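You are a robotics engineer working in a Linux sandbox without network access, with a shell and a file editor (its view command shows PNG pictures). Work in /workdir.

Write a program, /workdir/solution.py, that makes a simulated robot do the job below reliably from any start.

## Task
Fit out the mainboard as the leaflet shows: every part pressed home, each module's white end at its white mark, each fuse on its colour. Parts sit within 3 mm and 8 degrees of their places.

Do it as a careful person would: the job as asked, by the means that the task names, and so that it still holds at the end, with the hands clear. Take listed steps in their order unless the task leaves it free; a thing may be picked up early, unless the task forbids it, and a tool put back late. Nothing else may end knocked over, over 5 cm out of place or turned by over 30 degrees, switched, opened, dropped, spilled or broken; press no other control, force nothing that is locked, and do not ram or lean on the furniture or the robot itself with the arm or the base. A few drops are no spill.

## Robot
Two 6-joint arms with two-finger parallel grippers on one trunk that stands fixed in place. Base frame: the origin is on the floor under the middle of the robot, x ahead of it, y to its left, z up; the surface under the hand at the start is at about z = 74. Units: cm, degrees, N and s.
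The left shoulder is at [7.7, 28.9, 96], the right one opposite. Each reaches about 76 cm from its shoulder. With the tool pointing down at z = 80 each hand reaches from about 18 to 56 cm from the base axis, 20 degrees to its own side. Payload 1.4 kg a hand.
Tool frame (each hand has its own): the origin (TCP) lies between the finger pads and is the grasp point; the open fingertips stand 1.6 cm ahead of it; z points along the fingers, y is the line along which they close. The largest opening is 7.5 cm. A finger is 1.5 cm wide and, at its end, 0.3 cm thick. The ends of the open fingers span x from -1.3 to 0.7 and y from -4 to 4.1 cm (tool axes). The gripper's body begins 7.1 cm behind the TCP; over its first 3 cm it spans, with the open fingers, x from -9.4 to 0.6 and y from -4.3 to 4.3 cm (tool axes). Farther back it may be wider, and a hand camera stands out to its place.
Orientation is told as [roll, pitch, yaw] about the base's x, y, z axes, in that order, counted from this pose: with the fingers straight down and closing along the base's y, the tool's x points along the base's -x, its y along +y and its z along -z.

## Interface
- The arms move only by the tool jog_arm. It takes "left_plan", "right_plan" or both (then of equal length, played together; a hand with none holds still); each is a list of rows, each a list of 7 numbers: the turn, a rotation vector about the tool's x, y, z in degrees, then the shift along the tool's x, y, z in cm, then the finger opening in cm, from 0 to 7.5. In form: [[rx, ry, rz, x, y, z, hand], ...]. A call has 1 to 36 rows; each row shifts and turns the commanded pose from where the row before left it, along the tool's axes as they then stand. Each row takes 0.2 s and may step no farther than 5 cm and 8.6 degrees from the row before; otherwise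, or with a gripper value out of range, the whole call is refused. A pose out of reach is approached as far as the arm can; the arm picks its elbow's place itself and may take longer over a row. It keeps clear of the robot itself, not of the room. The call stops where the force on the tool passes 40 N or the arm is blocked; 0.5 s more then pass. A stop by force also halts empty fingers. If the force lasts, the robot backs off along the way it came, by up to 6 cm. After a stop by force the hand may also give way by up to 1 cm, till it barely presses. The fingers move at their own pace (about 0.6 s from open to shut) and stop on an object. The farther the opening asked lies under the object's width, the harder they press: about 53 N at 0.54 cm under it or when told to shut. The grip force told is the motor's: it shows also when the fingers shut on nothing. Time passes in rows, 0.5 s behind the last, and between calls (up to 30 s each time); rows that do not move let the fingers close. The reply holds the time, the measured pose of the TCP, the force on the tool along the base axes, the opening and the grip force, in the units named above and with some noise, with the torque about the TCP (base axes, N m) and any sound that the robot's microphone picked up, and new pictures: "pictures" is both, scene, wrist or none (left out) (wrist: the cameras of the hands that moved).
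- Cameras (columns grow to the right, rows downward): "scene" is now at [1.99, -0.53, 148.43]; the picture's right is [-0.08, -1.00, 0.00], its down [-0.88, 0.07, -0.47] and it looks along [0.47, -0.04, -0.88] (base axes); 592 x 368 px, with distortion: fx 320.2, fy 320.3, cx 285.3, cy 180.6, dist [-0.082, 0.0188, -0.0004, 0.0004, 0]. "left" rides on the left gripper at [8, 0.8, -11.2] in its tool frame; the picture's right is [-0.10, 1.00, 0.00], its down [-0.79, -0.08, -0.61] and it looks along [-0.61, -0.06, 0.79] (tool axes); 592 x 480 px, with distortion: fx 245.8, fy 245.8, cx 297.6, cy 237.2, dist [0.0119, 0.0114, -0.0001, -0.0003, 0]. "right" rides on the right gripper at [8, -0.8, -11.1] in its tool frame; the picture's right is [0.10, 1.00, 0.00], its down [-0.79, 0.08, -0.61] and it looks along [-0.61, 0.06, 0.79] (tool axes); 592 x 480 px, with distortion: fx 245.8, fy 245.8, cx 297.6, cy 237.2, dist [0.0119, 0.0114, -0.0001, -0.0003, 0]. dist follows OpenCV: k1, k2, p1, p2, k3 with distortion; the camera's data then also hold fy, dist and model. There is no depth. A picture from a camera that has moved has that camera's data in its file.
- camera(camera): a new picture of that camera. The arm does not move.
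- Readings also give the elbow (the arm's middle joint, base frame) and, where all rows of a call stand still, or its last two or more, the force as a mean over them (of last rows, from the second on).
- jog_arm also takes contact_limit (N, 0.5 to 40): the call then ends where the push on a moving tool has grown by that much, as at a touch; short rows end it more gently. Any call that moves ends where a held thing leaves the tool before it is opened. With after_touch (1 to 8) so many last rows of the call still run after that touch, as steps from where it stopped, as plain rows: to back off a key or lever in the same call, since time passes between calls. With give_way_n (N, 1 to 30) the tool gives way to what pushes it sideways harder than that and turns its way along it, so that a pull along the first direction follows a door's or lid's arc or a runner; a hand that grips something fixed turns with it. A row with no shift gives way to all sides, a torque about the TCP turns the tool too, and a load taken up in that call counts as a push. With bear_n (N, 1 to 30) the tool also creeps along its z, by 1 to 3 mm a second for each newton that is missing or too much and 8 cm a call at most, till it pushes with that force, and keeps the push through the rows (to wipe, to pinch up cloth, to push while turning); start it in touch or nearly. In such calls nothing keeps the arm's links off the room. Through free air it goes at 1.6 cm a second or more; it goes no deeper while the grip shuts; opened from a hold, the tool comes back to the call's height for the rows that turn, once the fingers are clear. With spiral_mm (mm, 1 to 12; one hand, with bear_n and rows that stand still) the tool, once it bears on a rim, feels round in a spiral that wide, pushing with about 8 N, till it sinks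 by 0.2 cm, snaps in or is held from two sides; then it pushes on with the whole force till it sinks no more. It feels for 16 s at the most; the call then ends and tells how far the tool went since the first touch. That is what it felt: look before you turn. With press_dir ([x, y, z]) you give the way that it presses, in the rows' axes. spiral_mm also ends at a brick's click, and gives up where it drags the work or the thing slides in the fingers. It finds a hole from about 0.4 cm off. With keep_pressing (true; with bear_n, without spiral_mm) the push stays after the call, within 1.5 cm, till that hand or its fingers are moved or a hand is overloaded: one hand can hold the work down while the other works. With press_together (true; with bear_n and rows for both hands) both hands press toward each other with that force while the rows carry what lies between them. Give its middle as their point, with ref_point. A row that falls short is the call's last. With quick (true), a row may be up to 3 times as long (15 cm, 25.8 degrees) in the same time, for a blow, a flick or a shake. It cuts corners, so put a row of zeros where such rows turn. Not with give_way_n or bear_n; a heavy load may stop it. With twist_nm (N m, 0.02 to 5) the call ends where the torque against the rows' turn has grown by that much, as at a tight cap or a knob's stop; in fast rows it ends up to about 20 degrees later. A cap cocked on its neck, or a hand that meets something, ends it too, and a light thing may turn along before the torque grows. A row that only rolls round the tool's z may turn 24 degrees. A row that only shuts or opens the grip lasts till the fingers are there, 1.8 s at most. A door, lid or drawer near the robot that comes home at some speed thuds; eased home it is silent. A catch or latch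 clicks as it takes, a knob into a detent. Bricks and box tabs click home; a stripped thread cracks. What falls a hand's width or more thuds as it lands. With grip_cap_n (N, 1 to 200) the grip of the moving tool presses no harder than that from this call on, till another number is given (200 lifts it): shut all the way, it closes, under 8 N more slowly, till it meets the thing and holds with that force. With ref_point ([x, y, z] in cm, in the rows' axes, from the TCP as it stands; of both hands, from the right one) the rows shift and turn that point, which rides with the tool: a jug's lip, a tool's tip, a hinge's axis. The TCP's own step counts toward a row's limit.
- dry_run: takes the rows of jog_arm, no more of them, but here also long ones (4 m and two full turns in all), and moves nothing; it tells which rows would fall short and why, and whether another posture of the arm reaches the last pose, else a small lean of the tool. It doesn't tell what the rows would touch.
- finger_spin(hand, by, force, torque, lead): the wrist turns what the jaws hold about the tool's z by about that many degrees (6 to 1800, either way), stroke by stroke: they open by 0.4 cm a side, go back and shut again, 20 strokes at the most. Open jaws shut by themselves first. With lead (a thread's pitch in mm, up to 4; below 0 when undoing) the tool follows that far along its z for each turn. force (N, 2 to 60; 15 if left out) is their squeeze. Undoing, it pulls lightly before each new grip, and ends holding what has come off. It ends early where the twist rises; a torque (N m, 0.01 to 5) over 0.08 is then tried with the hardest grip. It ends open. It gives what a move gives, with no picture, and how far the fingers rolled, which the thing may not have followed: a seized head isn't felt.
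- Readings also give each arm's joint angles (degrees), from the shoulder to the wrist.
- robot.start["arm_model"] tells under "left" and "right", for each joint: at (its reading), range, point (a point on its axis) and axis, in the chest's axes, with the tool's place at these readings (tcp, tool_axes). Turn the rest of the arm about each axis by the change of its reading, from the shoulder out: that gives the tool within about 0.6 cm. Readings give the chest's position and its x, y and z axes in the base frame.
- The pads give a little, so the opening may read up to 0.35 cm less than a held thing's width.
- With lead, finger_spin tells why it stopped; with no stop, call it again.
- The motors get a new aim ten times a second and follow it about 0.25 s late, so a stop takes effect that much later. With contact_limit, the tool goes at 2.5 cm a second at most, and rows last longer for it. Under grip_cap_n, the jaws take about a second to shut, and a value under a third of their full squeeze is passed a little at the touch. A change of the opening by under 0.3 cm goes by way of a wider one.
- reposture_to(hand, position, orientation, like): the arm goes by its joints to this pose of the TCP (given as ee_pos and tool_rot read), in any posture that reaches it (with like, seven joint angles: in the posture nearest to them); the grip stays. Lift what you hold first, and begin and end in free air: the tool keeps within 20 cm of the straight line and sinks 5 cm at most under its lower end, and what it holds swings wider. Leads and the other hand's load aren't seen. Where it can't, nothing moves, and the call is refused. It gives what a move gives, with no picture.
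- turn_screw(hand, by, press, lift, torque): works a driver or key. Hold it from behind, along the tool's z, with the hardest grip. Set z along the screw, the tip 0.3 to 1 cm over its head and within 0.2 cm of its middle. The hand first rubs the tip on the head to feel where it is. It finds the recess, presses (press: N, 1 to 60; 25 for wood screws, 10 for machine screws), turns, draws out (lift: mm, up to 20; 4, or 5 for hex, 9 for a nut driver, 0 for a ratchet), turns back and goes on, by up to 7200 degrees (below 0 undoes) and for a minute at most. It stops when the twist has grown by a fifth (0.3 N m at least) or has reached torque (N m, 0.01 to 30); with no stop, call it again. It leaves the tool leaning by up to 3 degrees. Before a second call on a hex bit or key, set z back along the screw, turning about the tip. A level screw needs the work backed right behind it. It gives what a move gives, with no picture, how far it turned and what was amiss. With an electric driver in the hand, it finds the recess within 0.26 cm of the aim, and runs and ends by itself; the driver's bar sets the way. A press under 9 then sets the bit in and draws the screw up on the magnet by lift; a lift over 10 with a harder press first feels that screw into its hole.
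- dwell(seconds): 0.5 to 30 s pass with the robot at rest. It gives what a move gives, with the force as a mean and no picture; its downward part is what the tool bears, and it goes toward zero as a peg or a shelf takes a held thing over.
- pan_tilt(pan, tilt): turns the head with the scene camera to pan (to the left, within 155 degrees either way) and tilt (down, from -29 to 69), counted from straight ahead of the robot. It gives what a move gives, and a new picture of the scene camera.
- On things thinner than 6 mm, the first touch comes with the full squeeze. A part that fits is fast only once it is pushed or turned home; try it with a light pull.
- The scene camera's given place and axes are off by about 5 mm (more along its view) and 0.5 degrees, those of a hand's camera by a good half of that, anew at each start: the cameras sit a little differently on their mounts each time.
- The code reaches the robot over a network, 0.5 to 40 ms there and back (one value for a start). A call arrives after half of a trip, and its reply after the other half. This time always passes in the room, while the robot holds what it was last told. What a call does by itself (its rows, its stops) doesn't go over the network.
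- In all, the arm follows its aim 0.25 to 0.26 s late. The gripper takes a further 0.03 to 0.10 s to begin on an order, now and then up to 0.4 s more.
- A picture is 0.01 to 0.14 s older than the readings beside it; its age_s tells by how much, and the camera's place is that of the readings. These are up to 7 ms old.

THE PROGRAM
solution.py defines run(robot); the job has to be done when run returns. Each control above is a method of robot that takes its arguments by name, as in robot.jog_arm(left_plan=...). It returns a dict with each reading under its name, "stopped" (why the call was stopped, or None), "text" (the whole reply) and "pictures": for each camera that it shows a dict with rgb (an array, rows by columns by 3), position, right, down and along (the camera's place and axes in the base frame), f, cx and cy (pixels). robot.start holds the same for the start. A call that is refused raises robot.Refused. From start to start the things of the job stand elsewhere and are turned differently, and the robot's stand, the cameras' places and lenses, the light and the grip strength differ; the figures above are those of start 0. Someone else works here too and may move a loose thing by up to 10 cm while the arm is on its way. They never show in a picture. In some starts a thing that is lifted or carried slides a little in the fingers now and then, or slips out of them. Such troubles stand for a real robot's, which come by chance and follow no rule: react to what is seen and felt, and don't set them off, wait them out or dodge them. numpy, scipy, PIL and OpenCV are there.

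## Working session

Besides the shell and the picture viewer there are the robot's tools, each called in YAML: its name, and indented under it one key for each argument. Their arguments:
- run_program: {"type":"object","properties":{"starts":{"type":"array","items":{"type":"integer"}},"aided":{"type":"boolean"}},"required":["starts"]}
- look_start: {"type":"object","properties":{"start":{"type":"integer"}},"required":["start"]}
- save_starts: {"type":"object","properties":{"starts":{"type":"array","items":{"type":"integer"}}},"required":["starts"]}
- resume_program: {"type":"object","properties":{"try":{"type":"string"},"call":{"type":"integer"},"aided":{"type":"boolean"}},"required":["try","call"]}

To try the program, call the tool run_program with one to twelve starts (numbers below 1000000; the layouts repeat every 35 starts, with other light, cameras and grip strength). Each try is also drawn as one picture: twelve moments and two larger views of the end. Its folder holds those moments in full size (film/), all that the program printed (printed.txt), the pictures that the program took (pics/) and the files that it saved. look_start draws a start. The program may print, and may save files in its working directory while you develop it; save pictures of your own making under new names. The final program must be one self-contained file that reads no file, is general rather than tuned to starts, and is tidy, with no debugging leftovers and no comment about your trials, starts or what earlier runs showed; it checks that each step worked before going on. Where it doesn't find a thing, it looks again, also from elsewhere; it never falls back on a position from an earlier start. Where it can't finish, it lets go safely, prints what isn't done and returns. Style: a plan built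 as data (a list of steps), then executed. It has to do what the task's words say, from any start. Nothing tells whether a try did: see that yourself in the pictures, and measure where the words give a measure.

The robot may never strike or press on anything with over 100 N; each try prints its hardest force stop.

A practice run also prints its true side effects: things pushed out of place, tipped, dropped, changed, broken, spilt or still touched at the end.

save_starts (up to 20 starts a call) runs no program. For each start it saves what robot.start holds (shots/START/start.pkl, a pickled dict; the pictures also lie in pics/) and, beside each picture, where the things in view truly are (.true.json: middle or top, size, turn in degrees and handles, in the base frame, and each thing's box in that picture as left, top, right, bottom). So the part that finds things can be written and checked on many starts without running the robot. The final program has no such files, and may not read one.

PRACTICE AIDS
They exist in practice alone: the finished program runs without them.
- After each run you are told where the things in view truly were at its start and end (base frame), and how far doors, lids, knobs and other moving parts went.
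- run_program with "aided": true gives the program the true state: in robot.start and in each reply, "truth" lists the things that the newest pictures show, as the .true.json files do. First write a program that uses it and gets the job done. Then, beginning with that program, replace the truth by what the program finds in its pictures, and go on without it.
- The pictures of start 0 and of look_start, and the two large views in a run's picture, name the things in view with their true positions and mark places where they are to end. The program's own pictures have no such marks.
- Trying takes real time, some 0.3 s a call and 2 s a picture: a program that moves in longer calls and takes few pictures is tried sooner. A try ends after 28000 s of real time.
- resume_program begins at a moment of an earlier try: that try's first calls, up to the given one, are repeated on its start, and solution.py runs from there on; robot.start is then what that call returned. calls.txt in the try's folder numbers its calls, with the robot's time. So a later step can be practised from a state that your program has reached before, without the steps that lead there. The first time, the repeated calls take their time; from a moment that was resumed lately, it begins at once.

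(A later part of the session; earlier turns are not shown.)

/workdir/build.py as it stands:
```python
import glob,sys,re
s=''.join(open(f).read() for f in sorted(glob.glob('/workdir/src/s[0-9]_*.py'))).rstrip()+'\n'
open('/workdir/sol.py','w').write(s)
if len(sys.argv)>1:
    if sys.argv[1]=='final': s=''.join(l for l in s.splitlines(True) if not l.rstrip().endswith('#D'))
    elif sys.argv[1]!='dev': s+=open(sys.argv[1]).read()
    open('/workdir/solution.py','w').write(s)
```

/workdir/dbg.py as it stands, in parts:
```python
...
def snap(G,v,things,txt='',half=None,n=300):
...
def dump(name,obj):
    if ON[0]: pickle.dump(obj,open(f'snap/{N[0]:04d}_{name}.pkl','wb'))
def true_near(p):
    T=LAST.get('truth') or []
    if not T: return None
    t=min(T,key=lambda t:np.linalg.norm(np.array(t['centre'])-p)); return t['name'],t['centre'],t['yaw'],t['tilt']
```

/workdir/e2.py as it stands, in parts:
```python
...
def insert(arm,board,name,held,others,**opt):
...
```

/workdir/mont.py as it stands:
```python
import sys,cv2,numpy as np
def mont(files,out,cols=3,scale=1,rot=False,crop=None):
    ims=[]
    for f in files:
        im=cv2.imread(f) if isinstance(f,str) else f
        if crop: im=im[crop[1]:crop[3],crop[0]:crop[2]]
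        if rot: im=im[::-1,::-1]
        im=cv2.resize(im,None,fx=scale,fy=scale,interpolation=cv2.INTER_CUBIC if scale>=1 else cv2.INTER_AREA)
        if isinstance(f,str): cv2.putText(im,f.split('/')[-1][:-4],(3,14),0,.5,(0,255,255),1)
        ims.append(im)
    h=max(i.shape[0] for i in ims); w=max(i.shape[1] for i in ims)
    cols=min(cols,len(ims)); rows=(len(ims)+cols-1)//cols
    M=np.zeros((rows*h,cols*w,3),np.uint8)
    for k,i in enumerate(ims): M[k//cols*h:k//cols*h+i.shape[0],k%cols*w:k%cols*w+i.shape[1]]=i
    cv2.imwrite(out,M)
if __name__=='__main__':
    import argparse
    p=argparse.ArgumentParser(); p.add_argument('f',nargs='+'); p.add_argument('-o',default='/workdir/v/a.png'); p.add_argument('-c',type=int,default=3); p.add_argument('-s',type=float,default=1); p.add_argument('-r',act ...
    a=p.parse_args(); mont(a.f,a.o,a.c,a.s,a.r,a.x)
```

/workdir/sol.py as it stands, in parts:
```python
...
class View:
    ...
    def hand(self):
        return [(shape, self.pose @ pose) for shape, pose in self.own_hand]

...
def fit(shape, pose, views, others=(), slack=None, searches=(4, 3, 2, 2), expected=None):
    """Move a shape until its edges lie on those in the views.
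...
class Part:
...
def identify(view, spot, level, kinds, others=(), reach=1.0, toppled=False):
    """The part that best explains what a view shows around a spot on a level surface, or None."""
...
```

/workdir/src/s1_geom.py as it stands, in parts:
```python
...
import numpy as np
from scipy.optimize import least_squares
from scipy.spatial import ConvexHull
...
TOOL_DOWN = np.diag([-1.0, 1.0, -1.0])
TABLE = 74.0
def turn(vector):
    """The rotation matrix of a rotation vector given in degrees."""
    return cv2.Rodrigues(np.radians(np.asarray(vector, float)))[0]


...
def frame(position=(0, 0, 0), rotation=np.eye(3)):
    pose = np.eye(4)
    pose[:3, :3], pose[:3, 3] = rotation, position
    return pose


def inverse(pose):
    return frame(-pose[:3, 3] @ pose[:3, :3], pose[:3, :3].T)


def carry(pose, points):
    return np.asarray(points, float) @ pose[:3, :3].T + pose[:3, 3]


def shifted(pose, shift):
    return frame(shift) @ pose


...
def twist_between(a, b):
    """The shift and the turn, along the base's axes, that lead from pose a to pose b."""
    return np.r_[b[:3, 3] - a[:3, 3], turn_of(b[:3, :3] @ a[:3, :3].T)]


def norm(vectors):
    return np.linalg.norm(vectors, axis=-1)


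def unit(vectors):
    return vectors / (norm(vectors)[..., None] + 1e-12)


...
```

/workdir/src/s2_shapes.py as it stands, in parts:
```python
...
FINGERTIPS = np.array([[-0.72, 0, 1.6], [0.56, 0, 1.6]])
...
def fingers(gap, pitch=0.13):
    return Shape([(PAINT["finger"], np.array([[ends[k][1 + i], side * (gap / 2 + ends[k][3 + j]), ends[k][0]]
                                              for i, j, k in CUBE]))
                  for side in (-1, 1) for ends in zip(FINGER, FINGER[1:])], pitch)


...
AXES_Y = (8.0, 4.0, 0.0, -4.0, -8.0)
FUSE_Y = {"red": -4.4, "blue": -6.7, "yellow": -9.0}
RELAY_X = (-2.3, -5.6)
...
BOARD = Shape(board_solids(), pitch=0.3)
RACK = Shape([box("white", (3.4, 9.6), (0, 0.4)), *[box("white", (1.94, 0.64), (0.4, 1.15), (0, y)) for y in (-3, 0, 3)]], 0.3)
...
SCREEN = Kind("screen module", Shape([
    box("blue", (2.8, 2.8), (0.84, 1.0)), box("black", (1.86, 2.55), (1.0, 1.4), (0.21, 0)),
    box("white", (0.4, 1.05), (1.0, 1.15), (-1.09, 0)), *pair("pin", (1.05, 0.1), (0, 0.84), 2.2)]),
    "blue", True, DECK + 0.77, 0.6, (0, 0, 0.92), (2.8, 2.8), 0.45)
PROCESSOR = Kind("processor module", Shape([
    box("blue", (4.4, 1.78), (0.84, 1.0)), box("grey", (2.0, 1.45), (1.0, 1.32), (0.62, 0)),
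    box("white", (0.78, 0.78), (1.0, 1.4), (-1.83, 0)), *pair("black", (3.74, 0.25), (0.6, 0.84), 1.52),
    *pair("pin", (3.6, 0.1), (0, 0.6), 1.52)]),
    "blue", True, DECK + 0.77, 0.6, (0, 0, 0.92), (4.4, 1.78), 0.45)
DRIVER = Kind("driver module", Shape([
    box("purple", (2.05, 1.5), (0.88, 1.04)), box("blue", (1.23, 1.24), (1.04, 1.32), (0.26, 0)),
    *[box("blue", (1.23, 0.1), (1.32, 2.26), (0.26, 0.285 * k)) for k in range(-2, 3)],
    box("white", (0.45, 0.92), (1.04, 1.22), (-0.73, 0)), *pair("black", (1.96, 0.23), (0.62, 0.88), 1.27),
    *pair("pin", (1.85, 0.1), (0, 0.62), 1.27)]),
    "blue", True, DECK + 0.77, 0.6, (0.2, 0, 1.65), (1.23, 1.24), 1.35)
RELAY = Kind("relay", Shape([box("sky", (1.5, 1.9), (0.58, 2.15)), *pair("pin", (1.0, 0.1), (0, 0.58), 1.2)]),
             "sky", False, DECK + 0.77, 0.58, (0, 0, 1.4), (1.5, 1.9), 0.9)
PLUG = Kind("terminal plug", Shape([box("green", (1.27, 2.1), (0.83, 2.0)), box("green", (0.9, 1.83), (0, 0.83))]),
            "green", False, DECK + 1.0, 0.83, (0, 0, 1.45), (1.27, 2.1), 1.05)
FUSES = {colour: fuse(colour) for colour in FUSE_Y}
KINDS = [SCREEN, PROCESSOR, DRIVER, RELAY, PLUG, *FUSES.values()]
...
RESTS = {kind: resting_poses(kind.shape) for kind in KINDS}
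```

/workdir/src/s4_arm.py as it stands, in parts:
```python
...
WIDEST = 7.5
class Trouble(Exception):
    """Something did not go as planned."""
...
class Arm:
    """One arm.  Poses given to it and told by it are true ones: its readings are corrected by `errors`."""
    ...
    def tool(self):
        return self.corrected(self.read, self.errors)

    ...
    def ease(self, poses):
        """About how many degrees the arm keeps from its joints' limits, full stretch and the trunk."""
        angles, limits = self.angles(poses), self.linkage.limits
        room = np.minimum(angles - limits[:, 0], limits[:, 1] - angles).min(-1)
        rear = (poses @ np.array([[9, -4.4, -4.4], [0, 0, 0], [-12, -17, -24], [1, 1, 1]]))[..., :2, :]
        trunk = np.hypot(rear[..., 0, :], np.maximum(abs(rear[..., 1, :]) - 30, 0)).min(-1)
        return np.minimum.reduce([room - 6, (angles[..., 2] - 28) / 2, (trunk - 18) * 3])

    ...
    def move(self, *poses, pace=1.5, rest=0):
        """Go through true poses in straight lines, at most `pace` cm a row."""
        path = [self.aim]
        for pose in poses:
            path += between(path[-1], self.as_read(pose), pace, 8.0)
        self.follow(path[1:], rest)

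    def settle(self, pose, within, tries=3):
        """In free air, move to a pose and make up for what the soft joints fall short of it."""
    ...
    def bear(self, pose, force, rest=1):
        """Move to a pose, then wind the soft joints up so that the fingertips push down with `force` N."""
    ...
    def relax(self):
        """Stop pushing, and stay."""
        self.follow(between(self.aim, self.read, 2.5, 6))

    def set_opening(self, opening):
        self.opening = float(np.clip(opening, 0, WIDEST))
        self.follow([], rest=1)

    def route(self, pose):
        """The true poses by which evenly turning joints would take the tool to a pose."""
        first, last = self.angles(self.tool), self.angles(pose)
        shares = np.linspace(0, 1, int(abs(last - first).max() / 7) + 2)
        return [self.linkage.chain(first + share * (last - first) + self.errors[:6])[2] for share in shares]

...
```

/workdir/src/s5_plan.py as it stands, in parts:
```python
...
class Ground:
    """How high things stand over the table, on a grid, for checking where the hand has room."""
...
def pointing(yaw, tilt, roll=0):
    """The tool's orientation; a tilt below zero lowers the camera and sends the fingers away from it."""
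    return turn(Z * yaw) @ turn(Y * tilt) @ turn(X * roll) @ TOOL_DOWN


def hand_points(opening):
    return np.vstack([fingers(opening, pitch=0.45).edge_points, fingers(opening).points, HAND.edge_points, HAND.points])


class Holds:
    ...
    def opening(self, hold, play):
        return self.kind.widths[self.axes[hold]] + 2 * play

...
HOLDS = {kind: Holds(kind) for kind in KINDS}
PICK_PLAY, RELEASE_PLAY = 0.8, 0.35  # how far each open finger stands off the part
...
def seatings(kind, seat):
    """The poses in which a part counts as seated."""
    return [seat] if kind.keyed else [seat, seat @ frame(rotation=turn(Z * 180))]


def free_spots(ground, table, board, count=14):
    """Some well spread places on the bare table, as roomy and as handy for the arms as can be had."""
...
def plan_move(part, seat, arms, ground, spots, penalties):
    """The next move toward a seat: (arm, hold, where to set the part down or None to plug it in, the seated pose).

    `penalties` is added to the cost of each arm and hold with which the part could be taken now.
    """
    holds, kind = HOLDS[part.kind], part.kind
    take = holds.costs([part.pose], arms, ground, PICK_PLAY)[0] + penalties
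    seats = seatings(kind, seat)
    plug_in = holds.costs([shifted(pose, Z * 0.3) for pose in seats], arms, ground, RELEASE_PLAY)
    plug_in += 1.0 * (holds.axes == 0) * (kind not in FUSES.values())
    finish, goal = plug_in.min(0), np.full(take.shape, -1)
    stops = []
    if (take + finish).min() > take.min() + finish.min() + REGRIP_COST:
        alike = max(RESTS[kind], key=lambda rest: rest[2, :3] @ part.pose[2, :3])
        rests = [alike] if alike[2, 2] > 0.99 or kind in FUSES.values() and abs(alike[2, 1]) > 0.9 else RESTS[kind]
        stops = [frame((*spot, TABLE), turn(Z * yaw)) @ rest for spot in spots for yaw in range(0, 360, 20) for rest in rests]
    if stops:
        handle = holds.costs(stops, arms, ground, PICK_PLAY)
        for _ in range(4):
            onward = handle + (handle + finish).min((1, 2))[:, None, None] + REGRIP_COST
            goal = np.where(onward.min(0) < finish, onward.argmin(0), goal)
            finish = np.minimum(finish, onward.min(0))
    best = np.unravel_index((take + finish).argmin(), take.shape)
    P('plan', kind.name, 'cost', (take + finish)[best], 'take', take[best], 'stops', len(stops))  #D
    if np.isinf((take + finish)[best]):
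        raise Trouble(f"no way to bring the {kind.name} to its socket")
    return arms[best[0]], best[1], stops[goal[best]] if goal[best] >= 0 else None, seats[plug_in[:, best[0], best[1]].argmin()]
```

```bash
cd /workdir && python3 - <<'EOF'
p='/workdir/src/s4_arm.py'; s=open(p).read()
s=s.replace('''    def set_opening(self''','''    def touch_down(self, pose):
        """Go down to a pose at which something should bear the hand, and on until it does."""
        for depth in (0.15, 0.6, 1.1):
            self.bear(shifted(pose, -Z * depth), 7)
            P('touch', depth, self.lift, twist_between(pose, self.tool))  #D
            if self.lift > 3.8:
                return self.relax()
        raise Trouble("nothing is where the table should be")

    def set_opening(self''')
s=s.replace("abs(last - first).max() / 7","abs(last - first).max() / 3")
open(p,'w').write(s)
p='/workdir/src/s5_plan.py'; s=open(p).read()
s=s.replace('''    plug_in += 1.0 * (holds.axes == 0) * (kind not in FUSES.values())
''','''    plug_in += 6.0 * (holds.tools[:, 2, 0] < -0.5) if kind in FUSES.values() else 1.0 * (holds.axes == 0)
''')
open(p,'w').write(s)
EOF
cat > src/s7_job.py <<'EOF'
# ------------------------------------------------------------------------------------------ job

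@dataclass(frozen=True)
class Step:
    name: str
    kind: Kind
    at: tuple  # the socket's middle on the board

    @property
    def seat(self):
        return frame((*self.at, self.kind.rim - self.kind.depth))


PLAN = [
    Step("screen module", SCREEN, (-4.2, 4.3)),
    Step("processor module", PROCESSOR, (-4.0, 8.5)),
    *[Step(f"driver module {n}", DRIVER, (1.2, y)) for n, y in enumerate(AXES_Y, 1)],
    *[Step(f"relay {n}", RELAY, (x, -0.5)) for n, x in enumerate(RELAY_X, 1)],
    *[Step(f"{colour} fuse", FUSES[colour], (-4.0, y)) for colour, y in FUSE_Y.items()],
    *[Step(f"terminal plug {n}", PLUG, (5.55, y)) for n, y in enumerate(AXES_Y, 1)],
]


def sight_slack(view, point, along, across, angle):
    """A fit's slack that differs along the line of sight, where a picture tells least, and across it."""
    ray = unit(point - view.eye)
    slack = np.diag([across ** 2] * 3 + [angle ** 2] * 3)
    slack[:3, :3] += (along ** 2 - across ** 2) * np.outer(ray, ray)
    return slack


def foot(shape, pose):
    return carry(pose, shape.points)[:, 2].min()


class Grip:
    """A part in a hand."""

    def __init__(self, arm, kind, pose):
        self.arm, self.kind, self.held = arm, kind, inverse(arm.tool) @ pose

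    @property
    def pose(self):
        return self.arm.tool @ self.held

    def tool_for(self, pose):
        return pose @ inverse(self.held)

    def check(self, view, others, drift=0.12):
        """See how the part sits in the fingers, and look wider if it is not where it was."""
        shape, before = self.kind.shape, self.pose
        if self.arm.gap < 0.25:
            raise Trouble(f"the {self.kind.name} is not in the hand")
        slack = sight_slack(view, carry(before, shape.middle), 0.02, drift, 12 * drift)
        found = fit(shape, before, [view], others, slack, (4, 3, 2, 2))
        P('  held', found.share, found.count, twist_between(before, found.pose), 'gap', self.arm.gap)  #D
        self.held = inverse(self.arm.tool) @ found.pose

    def let_go(self):
        self.arm.set_opening(self.arm.gap + 2 * RELEASE_PLAY + 0.1)
        self.arm.aim = self.arm.read
        self.arm.move(shifted(self.arm.tool, Z * 2.6), pace=0.9)


class Job(Bench):
    """Moves the parts from the table into their sockets."""

    def take(self, arm, part, hold):
        """Pick a part up; give the grip, or None if the part is no longer as it was thought to be."""
        shape, holds = part.kind.shape, HOLDS[part.kind]

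        def target():
            return part.pose @ holds.tools[hold]

        def tips_at(height):
            return shifted(target(), Z * (height - carry(target(), FINGERTIPS)[:, 2].min()))

        arm.opening = min(holds.opening(hold, PICK_PLAY + 0.8), WIDEST)
        self.travel(arm, shifted(target(), Z * 5.5))
        if not self.confirm(arm.look(), part):
            return None
        arm.opening = holds.opening(hold, PICK_PLAY)
        others = self.things(part)
        arm.settle(tips_at(carry(part.pose, shape.points)[:, 2].max() + 0.3), 0.25, 2)
        for _ in range(3):
            level = foot(shape, part.pose)
            arm.touch_down(tips_at(level))
            view = arm.look()
            felt = carry(arm.tool, FINGERTIPS)[:, 2].min()
            middle = part.middle
            guess = shifted(part.pose, (middle - view.eye) * np.clip((felt - level) / (middle - view.eye)[2], -0.04, 0.04))
            guess = shifted(guess, Z * (felt - foot(shape, guess)))
            found = fit(shape, guess, [view], others, [0.25, 0.25, 0.02, 0.7, 0.7, 4], (5, 3, 2, 2))
            free = fit(shape, found.pose, [view], others, [1, 1, 1, 0.7, 0.7, 4], (2, 2))  #D
            P('felt', felt, 'level', level, found.share, found.count, twist_between(part.pose, found.pose), 'size-based', twist_between(found.pose, free.pose)[:3], true_near(middle)); snap(G, view, [(shape, found.pose)], 'felt'); dump('felt', (part.kind.name, view.rgb.astype('f2'), view.pose, arm.tool, arm.gap, found.pose))  #D
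            part.pose = found.pose
            if carry(target(), FINGERTIPS)[:, 2].min() > felt + 0.3:
                arm.move(target())
                arm.settle(target(), 0.15, 2)
                break
            if norm(twist_between(arm.tool, target())[:2]) < 0.2:
                break
            arm.move(tips_at(felt + 0.6))
            arm.settle(tips_at(felt + 0.6), 0.1, 2)
        P('close at', twist_between(target(), arm.tool))  #D
        grip = Grip(arm, part.kind, part.pose)
        grip.held = shifted(grip.held, -Y * carry(grip.held, part.kind.grip)[1])
        self.loose.remove(part)
        arm.set_opening(0)
        arm.move(shifted(arm.tool, Z * 3), pace=1)
        view = arm.look()
        grip.check(view, others, 0.25)
        snap(G, view, [(shape, grip.pose)], 'held')  #D
        return grip

    def set_down(self, grip, pose):
        """Put a held part on the table."""
        arm, kind = grip.arm, grip.kind
        self.travel(arm, grip.tool_for(shifted(pose, Z * 2)), grip)
        grip.check(arm.look(), self.things())
        arm.settle(grip.tool_for(shifted(pose, Z * 0.9)), 0.3, 2)
        arm.touch_down(grip.tool_for(pose))
        self.loose.append(Part(kind, shifted(pose, (grip.pose - pose)[:3, 3] * [1, 1, 0])))
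        grip.let_go()

    def plug_in(self, grip, seat):
        """Line a held part up over its socket, push it in and let go; `seat` is its pose on the board."""
        arm, kind, board = grip.arm, grip.kind, self.board

        def over(height, shift=(0, 0)):
            return grip.tool_for(board @ shifted(seat, (*shift, kind.depth + height)))

        def look(tag):
            """The board as seen from here, and how far the part is from its seat."""
            view = arm.look()
            seen = self.see_board(view, board, [(kind.shape, grip.pose)])
            grip.check(view, self.fitted(seen))
            off = twist_between(seat, inverse(seen) @ grip.pose)
            P(tag, 'off', off, true_near(carry(grip.pose, kind.shape.middle))); snap(G, view, [(kind.shape, grip.pose), (BOARD, seen)], tag); dump(tag, (kind.name, view.rgb.astype('f2'), view.pose, arm.tool, arm.gap, grip.pose, seen, seat, LAST.get('truth')))  #D
            return seen, off, view

        self.travel(arm, over(2.0), grip)
        board = look('high')[0]
        for shift in [(0, 0), (0, 0), (-0.12, 0), (0.12, 0), (0, 0.1), (0, -0.1), (-0.24, 0), (0.24, 0)]:
            for _ in range(3):
                arm.settle(over(0.45, shift), 0.07)
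                board, off, _ = look('low')
                if norm(off[:2] - shift) < 0.09:
                    break
            arm.bear(over(-0.15, shift), 13)
            _, off, view = look('push')
            if off[2] < kind.depth - 0.25:
                break
            ray = carry(grip.pose, kind.shape.middle) - view.eye
            grip.held = inverse(arm.tool) @ shifted(grip.pose, ray * (kind.depth - off[2]) / min(ray[2], -0.5 * norm(ray)))
            arm.move(over(0.7, shift))
        else:
            raise Trouble(f"the {kind.name} does not enter its socket")
        arm.bear(over(-kind.depth), 22)
        look('home')  #D
        arm.move(over(-kind.depth), pace=2.5)
        grip.let_go()
        return board

    def standing_out(self, arm, kind, seat, board):
        """How far the highest corner of a plugged part stands above where it belongs, and the board as seen."""
        view = arm.look()
        board = self.see_board(view, board, [(kind.shape, board @ seat)])
        fits = [fit(kind.shape, board @ shifted(seat, Z * rise), [view], self.fitted(board), [0.02, 0.02, 0.2, 2, 2, 1], (3, 2, 2))
                for rise in (0, 0.25, 0.5)]
        found = max(fits, key=lambda found: found.share)
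        P('seated?', found.share, found.count, twist_between(board @ seat, found.pose), true_near(carry(found.pose, kind.shape.middle))); snap(G, view, [(kind.shape, found.pose), (BOARD, board)], 'seated'); dump('seated', (kind.name, view.rgb.astype('f2'), view.pose, arm.tool, arm.gap, found.pose, board, seat, LAST.get('truth')))  #D
        return (inverse(board) @ found.pose - seat)[2, 3], board

    def press_home(self, arm, kind, seat, board):
        """Press on a plugged part's top with the shut fingers."""
        top = carry(board @ seat, (kind.grip[0], 0, kind.shape.high[2]))
        poses = [frame(top, pointing(yaw, tilt)) for tilt in range(0, -49, -6) for yaw in (0, -30, 30)]
        pose = next((pose for pose in poses if arm.ease(pose @ frame(-1.6 * Z)) > 4), frame(top, arm.tool[:3, :3]))
        tips = FINGERTIPS @ pose[:3, :3].T
        pose = shifted(pose, -(tips.mean(0) if np.ptp(tips[:, 2]) < 0.05 else tips[tips[:, 2].argmin()]))
        arm.opening = 0
        arm.move(shifted(arm.tool, Z * 1.0), shifted(pose, Z * 2), pace=3)
        shift = (self.see_board(arm.look(), board, [(kind.shape, board @ seat)]) - board) @ np.r_[seat[:3, 3], 1]
        pose = shifted(pose, shift[:3])
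        arm.settle(shifted(pose, Z * 0.9), 0.12)
        arm.bear(pose, 24, rest=2)
        snap(G, arm.look(), [(kind.shape, board @ seat)], 'press')  #D
        arm.move(pose, pace=2.5)
        arm.opening = 4.5
        arm.move(shifted(pose, Z * 2))

    def do(self, step):
        for _ in range(6):
            part = next(part for part in self.loose if part.kind is step.kind)
            ground = Ground(self.things(part), self.clutter)
            arm, hold, stop, seat = plan_move(part, self.board @ step.seat, self.arms, ground, free_spots(ground, self.table, self.board), 0)
            T = part.pose @ HOLDS[part.kind].tools[hold]; P('=====', step.name, arm.side, 'axis', HOLDS[part.kind].axes[hold], 'tilt', np.degrees(np.arctan2(T[2, 0], -T[2, 2])), part.middle, 'stop', None if stop is None else stop[:2, 3])  #D
            grip = self.take(arm, part, hold)
            if grip and stop is not None:
                self.set_down(grip, stop)
                self.loose.insert(0, self.loose.pop())
            elif grip:
                seat = inverse(self.board) @ seat
                board = self.plug_in(grip, seat)
                for _ in range(2):
                    height, board = self.standing_out(arm, step.kind, seat, board)
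                    if height < 0.07:
                        break
                    self.press_home(arm, step.kind, seat, board)
                self.seated.append((step.kind.shape, seat))
                return


EOF
cat > src/s6_bench.py <<'EOF'
# ---------------------------------------------------------------------------------------- bench

class Bench:
    """What is known of the table and the things on it, and how to move over it."""

    def __init__(self, robot):
        self.robot, self.arms = robot, [Arm(robot, "left"), Arm(robot, "right")]
        self.board, self.rack, self.clutter, self.table = None, None, None, None
        self.loose, self.seated, self.busy = [], [], None

    def fitted(self, board):
        return [(BOARD, board), *[(shape, board @ seat) for shape, seat in self.seated]]

    def things(self, but=None):
        rack = [] if self.rack is None else [(RACK, self.rack)]
        return [*self.fitted(self.board), *rack, *[part.thing for part in self.loose if part is not but]]

    def travel(self, arm, pose, grip=None):
        """Take a hand to a pose, rising over whatever lies between, after parking the other."""
        if self.busy not in (None, arm):
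            self.park(self.busy)
        self.busy = arm
        ground = Ground(self.things(), self.clutter)
        points = np.vstack([hand_points(arm.opening), *([carry(grip.held, grip.kind.shape.points)] if grip else [])])
        route = arm.route(pose)
        swept = np.array([carry(step, points) for step in route])
        lifts = (np.maximum(ground.height(swept), TABLE + 3.5) + 0.5 - swept[..., 2]).max(1).clip(0)
        route = [shifted(step, Z * lift) for step, lift in zip(route, maximum_filter1d(lifts, 7))]
        arm.aim = arm.read
        arm.move(*route[:-1:2], route[-1], pose, pace=4.8, rest=1)

    def park(self, arm):
        self.busy = arm
        self.travel(arm, frame((25, 38 * np.sign(arm.linkage.points[0, 1]), TABLE + 24), TOOL_DOWN))
        self.busy = None

    def see_board(self, view, guess, others=()):
        """The board's pose as a view has it."""
        found = fit(BOARD, guess, [view], [*self.fitted(guess)[1:], *others], [0.6, 0.6, 0.6, 1, 1, 1], (8, 5, 3, 2, 2))
        P('  board', found.share, found.count, twist_between(guess, found.pose))  #D
        return found.pose

    def confirm(self, view, part):
        found = identify(view, part.middle, TABLE, [part.kind], self.things(part), 1.5)
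        P('confirm', found.quality, twist_between(part.pose, found.pose)); snap(G, view, [found.thing], 'hover')  #D
        options = seatings(part.kind, found.pose)
        pose = min(options, key=lambda pose: norm(twist_between(part.pose, pose)[3:]))
        change, part.pose = twist_between(part.pose, pose), pose
        return norm(change[3:]) < 12


EOF
sed -i 's/^from scipy.optimize import least_squares/from scipy.ndimage import maximum_filter1d\nfrom scipy.optimize import least_squares/' src/s1_geom.py
cat > e3.py <<'EOF'

import pickle
KN={k.name:k for k in KINDS}; KN['blue relay']=RELAY
class Fake:
    def __init__(s,robot,n=0):
        s.__dict__['r']=robot; st=pickle.load(open(f'/workdir/shots/{n}/start.pkl','rb')); s.start={**st,**{k:v for k,v in robot.start.items() if k!='pictures'}}
    def __getattr__(s,n): return getattr(s.r,n)
def tpart(t,d):
    k=KN[t['name']]; R=turn(Z*(t['yaw']+90)); c=carry(d,t['centre'])
    if t['tilt']>45: return Part(k,frame([*c[:2],74],R)@max(RESTS[k],key=lambda r:r[2,1]))
    return Part(k,frame([*c[:2],74],R))
def load(robot,d):
    job=Job(robot); A,board,T=pickle.load(open(f'/workdir/runs/{d}/state.pkl','rb'))
    for a,x in zip(job.arms,A): a.errors,a.mount,a.given_mount=x
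    job.board=board; d=board@inverse(frame([48,-9.5,74])); job.loose=[tpart(t,d) for t in T if t['name'] in KN]
    job.table=np.zeros((180,248),bool); job.table[int((board[0,3]-25)*2):int((board[0,3]+18)*2),int((board[1,3]+62-22)*2):int((board[1,3]+62+25)*2)]=True
    job.rack=frame([30,-9.5,74])
    return job
EOF
cat e3.py > e2.py; cat >> e2.py <<'EOF'
def run(robot):
    robot=Rec(Fake(robot)); job=load(robot,'010_start0')
    for i in (0,1,5,7,9,15):
        try: job.do(PLAN[i])
        except Trouble as e: P('TROUBLE',e); break
EOF
python3 build.py e2.py
```

```text
(no output)
```

resume_program:
  try: "runs/010_start0"
  call: 33
  aided: true

```text
start 0: the program ran to its end; ended at 333 s after 256 calls; force stops 0; side effects: cb driver0 is still touched; picture: runs/015_start0/film.png
truly, at the start (base frame, cm): processor module middle [52.2, 13.4, 74.7], turned -124.0 degrees; screen module middle [61.5, -5.0, 74.7], turned -133.0 degrees; driver module middle [30.0, 5.6, 75.1], turned -116.0 degrees; driver module middle [32.9, -0.3, 75.1], turned 141.0 degrees; driver module middle [54.1, 5.0, 75.1], turned 29.0 degrees; driver module middle [40.1, 15.0, 75.1], turned 148.0 degrees; driver module middle [59.5, 5.5, 75.1], turned -15.0 degrees; blue relay middle [48.8, -29.7, 75.1], turned 111.0 degrees; blue relay middle [42.5, -31.6, 75.1], turned -102.0 degrees; red fuse middle [24.9, 2.3, 74.2], turned 3.0 degrees; blue fuse middle [35.6, -13.5, 74.2], turned -106.0 degrees; yellow fuse middle [27.3, -1.5, 74.2], turned -25.0 degrees; terminal plug middle [30.4, 9.5, 75.0], turned -19.0 degrees; terminal plug middle [27.1, -28.2, 75.0], turned -34.0 degrees; terminal plug middle [34.9, -18.4, 75.0], turned 13.0 degrees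; terminal plug middle [60.0, -16.2, 75.0], turned 12.0 degrees
truly, at the end (base frame, cm): processor module middle [44.3, -1.0, 76.6], turned -91.0 degrees; screen module middle [43.5, -4.5, 76.1], turned -91.0 degrees; driver module middle [49.1, -13.7, 77.4], turned -86.0 degrees; driver module middle [32.9, -0.3, 75.1], turned 141.0 degrees; driver module middle [54.1, 5.0, 75.1], turned 29.0 degrees; driver module middle [40.1, 15.0, 75.1], turned 148.0 degrees; driver module middle [59.5, 5.5, 75.1], turned -15.0 degrees; blue relay middle [48.8, -29.7, 75.1], turned 111.0 degrees; red fuse middle [24.9, 2.3, 74.2], turned 3.0 degrees; blue fuse middle [35.6, -13.5, 74.2], turned -106.0 degrees; yellow fuse middle [27.3, -1.5, 74.2], turned -25.0 degrees; terminal plug middle [30.4, 9.5, 75.0], turned -19.0 degrees; terminal plug middle [27.1, -28.2, 75.0], turned -34.0 degrees; terminal plug middle [34.9, -18.4, 75.0], turned 13.0 degrees; terminal plug middle [60.0, -16.2, 75.0], turned 12.0 degrees; terminal plug middle [29.8, -19.3, 75.0], turned 151.0 degrees
truly, parts that move: yellow button plunger slides from 0 (shut) to 2 (open) mm: -0 at the start, -0 to -0 on the way, -0 at the end
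```

```bash
cd /workdir && d=$(ls -d runs/* | tail -1); cut -c1-200 $d/out.txt | grep -v "  board\|  held"; python3 mont.py $(ls $d/snap/*.png | head -40) -c 8 -s 0.65
```

```text
[0] plan screen module cost 2.49 take 0.64 stops 0
[0] ===== screen module right axis 0 tilt -30.00 [60.85 -6.87 74.7 ] stop None
[2] confirm 0.81 [ 0.16  0.04  0.11  0.97  0.03 -1.65]
[5] touch 0.15 4.70 [-0.34 -0.04 -0.35 -0.41  1.03  0.11]
[7] felt 74.41 level 74.09 0.55 81 [-0.65 -0.55  0.31 -1.25  0.88  0.93] size-based [ 0.07  0.09 -0.07] ('screen module', [61.5, -5.0, 74.7], -133.0, 0)
[9] close at [-0.12  0.02  0.13  0.08  0.14  0.04]
[14] high off [ 0.48 -0.18  2.39 -2.    0.8  -0.96] ('screen module', [44.2, -4.4, 78.2], -92.0, 0)
[18] low off [0.01 0.2  1.38 0.72 0.11 0.57] ('screen module', [43.7, -4.1, 77.2], -91.0, 3)
[22] low off [-0.03 -0.04  1.07  0.37  0.51 -0.22] ('screen module', [43.7, -4.3, 76.9], -91.0, 2)
[24] push off [-0.26 -0.46  0.33 -0.49  0.96 -0.45] ('screen module', [43.4, -4.7, 76.1], -92.0, 1)
[26] home off [-0.69 -0.41 -0.79 -1.49  0.6  -0.23] ('screen module', [43.4, -4.7, 76.1], -92.0, 2)
[30] seated? 0.41 48 [-0.07 -0.01  0.37 -0.62 -1.63 -0.85] ('screen module', [43.6, -4.4, 76.1], -90.0, 0)
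[40] seated? 0.20 25 [ 0.    0.01 -0.1  -1.84 -0.26 -0.27] ('screen module', [43.5, -4.5, 76.1], -91.0, 0)
[40] plan processor module cost 2.18 take 0.07 stops 0
[40] ===== processor module left axis 0 tilt -6.00 [52.25 11.88 74.7 ] stop None
[43] confirm 0.92 [ 0.    0.27 -0.26  0.93 -1.16 -1.73]
[46] touch 0.15 7.30 [ 0.    0.07  0.04  0.71 -0.05 -0.25]
[48] felt 73.85 level 73.71 0.91 131 [ 0.08  0.14  0.13  0.3  -0.28  0.15] size-based [-0.05 -0.07 -0.12] ('processor module', [52.2, 13.4, 74.7], -124.0, 0)
[50] close at [ 0.09 -0.09 -0.01  0.17  0.04 -0.26]
[55] high off [ 0.1  -0.05  3.24 -0.88 -1.42  1.02] ('processor module', [44.0, -1.2, 79.4], -90.0, 2)
[59] low off [-0.04 -0.03  0.86  0.44 -0.26 -0.14] ('processor module', [43.9, -1.2, 77.0], -91.0, 2)
[61] push off [ 0.01  0.12  0.54  0.2  -0.14 -0.17] ('processor module', [44.0, -1.0, 76.7], -91.0, 1)
[66] low off [ 0.04  0.17  0.61 -0.01 -0.12  0.22] ('processor module', [44.0, -1.0, 76.7], -91.0, 2)
[70] low off [ 0.02  0.09  1.58 -0.27 -0.52  0.36] ('processor module', [44.0, -1.1, 77.7], -91.0, 2)
[74] low off [-0.06  0.16  0.86  0.77  0.16  0.01] ('processor module', [43.9, -1.0, 77.0], -92.0, 2)
[76] push off [ 0.    0.15  0.65 -0.14 -0.2   0.11] ('processor module', [43.9, -1.0, 76.8], -91.0, 2)
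[81] low off [-0.01  0.11  0.63 -0.89  0.63 -0.26] ('processor module', [44.0, -1.0, 76.8], -91.0, 3)
[85] low off [-0.16  0.25  1.12  0.98  0.04 -0.09] ('processor module', [43.8, -0.9, 77.3], -91.0, 2)
[89] low off [-0.14  0.12  0.86  0.12 -0.   -0.19] ('processor module', [43.8, -1.0, 77.0], -91.0, 2)
[91] push off [-0.13  0.1   0.7  -0.47  0.02 -0.19] ('processor module', [43.8, -1.0, 76.9], -91.0, 2)
[95] low off [-0.01 -0.11  1.11 -1.09  0.71 -0.5 ] ('processor module', [44.0, -1.1, 77.4], -91.0, 2)
[99] low off [ 0.42 -0.03  1.12 -1.13  0.3  -0.11] ('processor module', [44.4, -1.0, 77.4], -90.0, 1)
[102] low off [0.19 0.34 0.94 1.03 0.34 0.43] ('processor module', [44.2, -0.7, 77.2], -90.0, 1)
[104] push off [ 0.14  0.26  0.67  0.79 -0.14  0.03] ('processor module', [44.1, -0.8, 76.9], -90.0, 1)
[109] low off [-0.01 -0.01  1.23 -1.15  0.12 -0.13] ('processor module', [44.0, -0.9, 77.6], -90.0, 0)
[113] low off [ 0.01 -0.06  1.09 -0.29  0.11 -0.25] ('processor module', [44.0, -1.0, 77.4], -90.0, 1)
[117] low off [-0.02  0.43  0.9   0.64  0.55  0.06] ('processor module', [44.0, -0.5, 77.2], -90.0, 1)
[119] push off [-0.04  0.56 -0.2   0.59  0.21  0.02] ('processor module', [44.0, -0.4, 76.1], -90.0, 1)
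[121] home off [-0.02  0.57 -0.22  1.14 -0.22 -0.15] ('processor module', [44.0, -0.4, 76.1], -90.0, 2)
[125] seated? 0.51 71 [ 0.08 -0.    0.33 -0.02 -6.78 -2.22] ('processor module', [44.4, -1.0, 76.7], -90.0, 11)
[134] seated? 0.42 53 [ 0.01 -0.    0.23  0.88 -0.13  1.15] ('processor module', [44.4, -1.0, 76.6], -91.0, 13)
[142] plan driver module cost 0.32 take 0.18 stops 0
[142] ===== driver module 4 right axis 1 tilt 0.00 [29.78  4.92 75.13] stop None
[145] confirm 0.81 [-0.25  0.3   0.14 -0.07  0.05 -2.34]
[147] touch 0.15 7.40 [-0.06 -0.08 -0.11 -0.32  0.07 -0.1 ]
[149] felt 74.31 level 74.14 0.78 105 [-0.1  -0.01  0.17  0.12  0.13  0.52] size-based [-0.13  0.08  0.27] ('driver module', [30.0, 5.6, 75.1], -116.0, 0)
[152] close at [-0.1   0.01  0.08  0.36  0.15  0.25]
[157] high off [ 0.22  0.19  3.49  0.21 -0.86 -0.39] ('driver module', [49.6, -13.3, 80.0], -92.0, 2)
[160] low off [ 0.12 -0.08  1.1   1.   -0.15 -2.69] ('driver module', [49.5, -13.5, 77.6], -91.0, 2)
[164] low off [ 0.03 -0.08  1.04 -0.67  0.09 -1.2 ] ('driver module', [49.4, -13.5, 77.5], -88.0, 2)
[166] push off [ 0.08 -0.11  0.85 -0.73 -0.48 -0.47] ('driver module', [49.4, -13.5, 77.3], -87.0, 2)
[171] low off [-0.09  0.05  1.03  0.29 -0.06 -0.69] ('driver module', [49.1, -13.4, 77.8], -87.0, 1)
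[175] low off [-0.05 -0.02  1.14  0.43  0.35 -0.24] ('driver module', [49.2, -13.5, 77.9], -86.0, 1)
[177] push off [-0.17 -0.03  0.62  0.56  0.05  0.54] ('driver module', [49.0, -13.5, 77.4], -86.0, 1)
[182] low off [-0.14 -0.21  0.82 -0.39  0.23  0.25] ('driver module', [49.1, -13.6, 77.6], -86.0, 2)
[185] low off [-0.2   0.01  1.01  0.01  0.04 -0.59] ('driver module', [49.0, -13.4, 77.8], -87.0, 2)
[187] push off [-0.02 -0.01  0.5   0.06 -0.35 -0.08] ('driver module', [49.2, -13.5, 77.3], -86.0, 2)
[192] low off [ 0.02 -0.03  0.78 -0.51  0.1  -0.26] ('driver module', [49.3, -13.5, 77.4], -86.0, 2)
[195] low off [ 0.03 -0.01  0.92 -0.36  0.1   0.42] ('driver module', [49.3, -13.5, 77.6], -86.0, 2)
[197] push off [-0.03 -0.01  0.62  0.63  0.27 -0.26] ('driver module', [49.2, -13.5, 77.3], -86.0, 1)
[202] low off [-0.1  -0.21  1.   -1.04  0.38  0.66] ('driver module', [49.2, -13.6, 77.7], -86.0, 2)
[206] low off [-0.03  0.29  1.04  0.28 -0.05 -0.33] ('driver module', [49.2, -13.1, 77.7], -87.0, 1)
[210] low off [-0.06  0.26  0.97  0.27 -0.05  0.1 ] ('driver module', [49.2, -13.2, 77.6], -86.0, 1)
[212] push off [-0.02  0.24  0.69  0.46  0.03 -0.53] ('driver module', [49.2, -13.2, 77.4], -86.0, 1)
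[217] low off [ 0.05 -0.2   1.16 -0.02  0.15  0.09] ('driver module', [49.3, -13.6, 77.9], -86.0, 1)
[219] low off [-0.01 -0.21  1.1   0.07  0.37 -0.13] ('driver module', [49.2, -13.7, 77.9], -86.0, 1)
[223] low off [ 0.2  -0.16  1.2  -0.29 -0.47  0.58] ('driver module', [49.4, -13.6, 78.0], -86.0, 2)
[225] push off [ 0.11 -0.17  0.61 -0.24 -0.12 -0.69] ('driver module', [49.3, -13.6, 77.4], -87.0, 2)
[230] low off [-0.06  0.11  1.22  0.21 -0.31 -0.25] ('driver module', [49.1, -13.3, 78.0], -86.0, 2)
[234] low off [-0.51 -0.05  0.84 -0.    0.38  0.72] ('driver module', [48.7, -13.5, 77.6], -85.0, 1)
[238] low off [-0.2   0.09  1.19  0.09  0.02 -0.1 ] ('driver module', [49.0, -13.4, 78.0], -86.0, 2)
[240] push off [-0.31  0.05  0.61  0.06  0.23  0.06] ('driver module', [48.9, -13.4, 77.4], -86.0, 2)
[245] low off [ 0.08  0.    0.93 -0.48  0.58 -0.02] ('driver module', [49.3, -13.4, 77.7], -86.0, 2)
[249] low off [ 0.42  0.    1.15  0.58 -0.31  0.74] ('driver module', [49.6, -13.5, 77.9], -86.0, 2)
[253] low off [ 0.31 -0.03  1.15  0.74  0.18 -1.33] ('driver module', [49.5, -13.5, 77.9], -87.0, 2)
[255] push off [ 0.18 -0.2   0.61 -0.88  0.25  0.69] ('driver module', [49.4, -13.6, 77.4], -86.0, 2)
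[256] TROUBLE the driver module does not enter its socket
```

```bash
cd /workdir; d=runs/015_start0; sed -n '3,8p;56,75p;105,118p' $d/log.txt | grep -v camera | cut -c1-190; python3 mont.py $(ls $d/snap/*.png | sed -n '1,10p;12,18p;49,55p') -c 6 -s 0.8
```

```text
3 r 4 [ 0.36 -1.56  1.19  1.27  0.19  3.38] g4.40 {} -> [61.81, -4.12, 79.51] [-2.2, -34.6, 48.8] F [-0.2, 0.1, 0.9] g 4.39 0.1 None t 108.4 0.6s []
4 r 1 [-0.12  0.18  0.32  0.67  0.19  0.35] g4.40 {} -> [61.06, -4.45, 77.54] [-1.0, -33.6, 47.7] F [9.5, 3.9, -0.6] g 4.39 0.0 None t 109.2 0.5s []
5 r 6 [-1.81  6.77  1.16  4.98  1.09  2.87] g4.40 {} -> [61.13, -4.31, 76.7] [-1.3, -33.4, 48.2] F [-3.5, -1.6, 4.7] g 4.39 0.1 None t 110.9 0.7s []
6 r 3 [ 1.84 -6.57 -1.59 -4.54 -0.95 -2.32] g4.40 {} -> [61.46, -4.01, 77.43] [-2.0, -34.0, 48.7] F [12.3, 4.9, -2.2] g 4.39 0.1 None t 112.1 0.5s []
8 r 1 [ 0.21  0.52 -1.06 -0.18 -0.16 -1.23] g4.40 {} -> [61.2, -4.45, 78.36] [-2.6, -33.6, 49.9] F [6.1, 2.6, -1.2] g 4.39 0.0 None t 112.9 0.3s []
56 l 3 [1.52 0.92 0.73 0.36 0.09 2.14] g0.00 {} -> [43.82, -0.34, 78.7] [-4.3, -7.5, -87.4] F [-2.6, 1.9, 0.5] g 4.35 52.7 None t 167.1 1.0s []
57 l 1 [ 0.29 -0.25  0.36 -0.03  0.1   0.13] g0.00 {} -> [43.97, -0.41, 78.51] [-4.5, -7.5, -87.7] F [-2.2, 2.3, -0.1] g 4.35 53.0 None t 167.9 0.6s []
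58 l 1 [ 0.05 -0.28  0.06  0.02 -0.06 -0.05] g0.00 {} -> [43.94, -0.43, 78.38] [-4.8, -7.8, -88.0] F [0.7, -0.7, -1.3] g 4.35 53.0 None t 168.6 0.6s []
60 l 6 [ 4.23  2.64 -0.79  2.06 -0.96  4.62] g0.00 {} -> [43.94, -0.2, 77.85] [-5.0, -7.6, -88.1] F [-1.2, -1.1, 11.2] g 4.35 52.9 None t 170.6 1.4s []
62 l 4 [-4.   -2.8   0.66 -1.91  0.9  -5.1 ] g0.00 {} -> [43.98, -0.26, 78.12] [-5.7, -7.6, -87.8] F [-6.3, 5.4, -2.3] g 4.35 53.1 None t 172.1 1.2s []
63 l 1 [-0.64 -0.35  0.11 -0.12  0.01 -0.41] g0.00 {} -> [44.02, -0.35, 78.23] [-5.3, -8.1, -87.9] F [10.0, -8.9, -2.9] g 4.35 52.6 None t 172.8 0.9s []
64 l 1 [-0.25  0.14 -0.04 -0.02 -0.02 -0.31] g0.00 {} -> [44.05, -0.25, 78.18] [-5.2, -7.9, -87.8] F [2.9, -3.3, -3.0] g 4.35 52.7 None t 173.6 0.6s []
65 l 1 [-0.14 -0.05  0.08 -0.12 -0.05 -0.34] g0.00 {} -> [43.92, -0.35, 78.23] [-5.2, -8.0, -87.9] F [8.3, -6.9, -5.4] g 4.35 53.0 None t 174.3 0.6s []
67 l 1 [ 0.15  0.03  0.19 -0.22 -0.08 -0.41] g0.00 {} -> [43.89, -0.37, 78.71] [-5.4, -7.7, -88.1] F [-6.7, 5.7, -1.6] g 4.35 53.0 None t 175.3 0.8s []
68 l 1 [ 0.   -0.33 -0.01 -0.02  0.08  0.03] g0.00 {} -> [44.17, -0.51, 79.99] [-4.5, -8.7, -88.0] F [5.5, -3.5, -0.4] g 4.35 52.9 None t 176.1 0.6s []
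69 l 2 [ 0.92  0.68  0.    0.32 -0.1   1.29] g0.00 {} -> [43.88, -0.45, 79.01] [-5.0, -8.1, -88.2] F [-0.6, 0.9, 2.5] g 4.35 52.9 None t 177.0 0.7s []
71 l 1 [ 0.56  0.29  0.25 -0.02  0.04  0.52] g0.00 {} -> [43.91, -0.48, 78.65] [-5.4, -7.8, -88.3] F [1.3, -0.6, 0.2] g 4.35 53.1 None t 178.0 0.7s []
72 l 1 [ 0.25 -0.11  0.15  0.05  0.04  0.15] g0.00 {} -> [43.86, -0.38, 78.49] [-5.8, -7.6, -88.4] F [4.0, -2.4, 1.6] g 4.35 52.6 None t 178.7 0.6s []
73 l 1 [-0.17 -0.32  0.07 -0.07  0.07 -0.  ] g0.00 {} -> [43.97, -0.31, 78.44] [-5.8, -7.7, -88.4] F [9.2, -7.5, 0.6] g 4.35 52.4 None t 179.5 0.6s []
75 l 6 [ 3.76  2.22 -0.5   1.88 -0.9   4.67] g0.00 {} -> [43.97, -0.24, 77.99] [-5.8, -8.0, -88.3] F [7.8, -6.4, 12.8] g 4.35 53.1 None t 181.4 1.6s []
105 l 4 [-4.27 -3.21  0.53 -1.67  1.02 -5.27] g0.00 {} -> [43.83, 0.06, 78.54] [-4.1, -6.3, -87.5] F [-7.0, 6.4, -1.5] g 4.35 53.1 None t 203.2 1.2s []
106 l 1 [-0.32 -0.81  0.16 -0.29  0.07 -0.25] g0.00 {} -> [44.0, -0.23, 78.94] [-3.8, -7.4, -87.5] F [-4.3, 4.0, -0.1] g 4.35 53.5 None t 204.0 0.8s []
107 l 1 [-0.02  0.29  0.08  0.05 -0.06  0.12] g0.00 {} -> [44.05, -0.15, 79.16] [-3.7, -7.1, -87.5] F [-9.6, 7.3, 0.1] g 4.35 52.7 None t 204.7 0.6s []
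108 l 1 [ 0.08 -0.01  0.1   0.   -0.1   0.36] g0.00 {} -> [43.88, -0.36, 78.93] [-3.7, -7.3, -87.7] F [1.2, 0.0, 0.4] g 4.35 53.1 None t 205.5 0.5s []
110 l 1 [-0.14  1.17 -0.16  0.1   0.02  0.18] g0.00 {} -> [43.76, -0.44, 78.87] [-3.5, -6.7, -87.9] F [-9.5, 7.6, 0.9] g 4.35 52.7 None t 206.6 0.8s []
111 l 1 [ 0.17  0.47 -0.37  0.24  0.17  0.06] g0.00 {} -> [43.83, -0.37, 78.77] [-3.5, -6.3, -87.6] F [-11.0, 9.3, 0.0] g 4.35 52.9 None t 207.3 0.6s []
112 l 1 [ 0.21  0.09 -0.04  0.17  0.09 -0.03] g0.00 {} -> [44.03, -0.25, 78.75] [-3.8, -6.2, -87.5] F [-5.2, 3.9, -0.2] g 4.35 53.0 None t 208.1 0.6s []
114 l 1 [-0.14  0.29 -0.25  0.15 -0.01  0.03] g0.00 {} -> [44.06, -0.21, 78.74] [-3.6, -5.9, -87.3] F [-3.1, 2.7, 0.1] g 4.35 53.0 None t 209.0 0.7s []
115 l 1 [ 0.17 -0.05 -0.03  0.22  0.01 -0.01] g0.00 {} -> [43.85, 0.13, 78.42] [-4.2, -5.5, -87.2] F [4.4, -3.1, -0.5] g 4.35 52.8 None t 209.8 0.6s []
116 l 1 [-0.42 -0.44  0.1  -0.16  0.18 -0.31] g0.00 {} -> [43.99, 0.18, 78.58] [-4.1, -5.6, -87.1] F [-1.1, 0.6, 0.0] g 4.35 53.0 None t 210.5 0.6s []
118 l 6 [ 3.7   2.12 -0.32  1.47 -1.14  4.72] g0.00 {} -> [43.85, 0.23, 77.32] [-4.0, -5.5, -87.3] F [1.3, -1.7, 9.5] g 4.35 52.8 None t 212.5 1.5s []
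```

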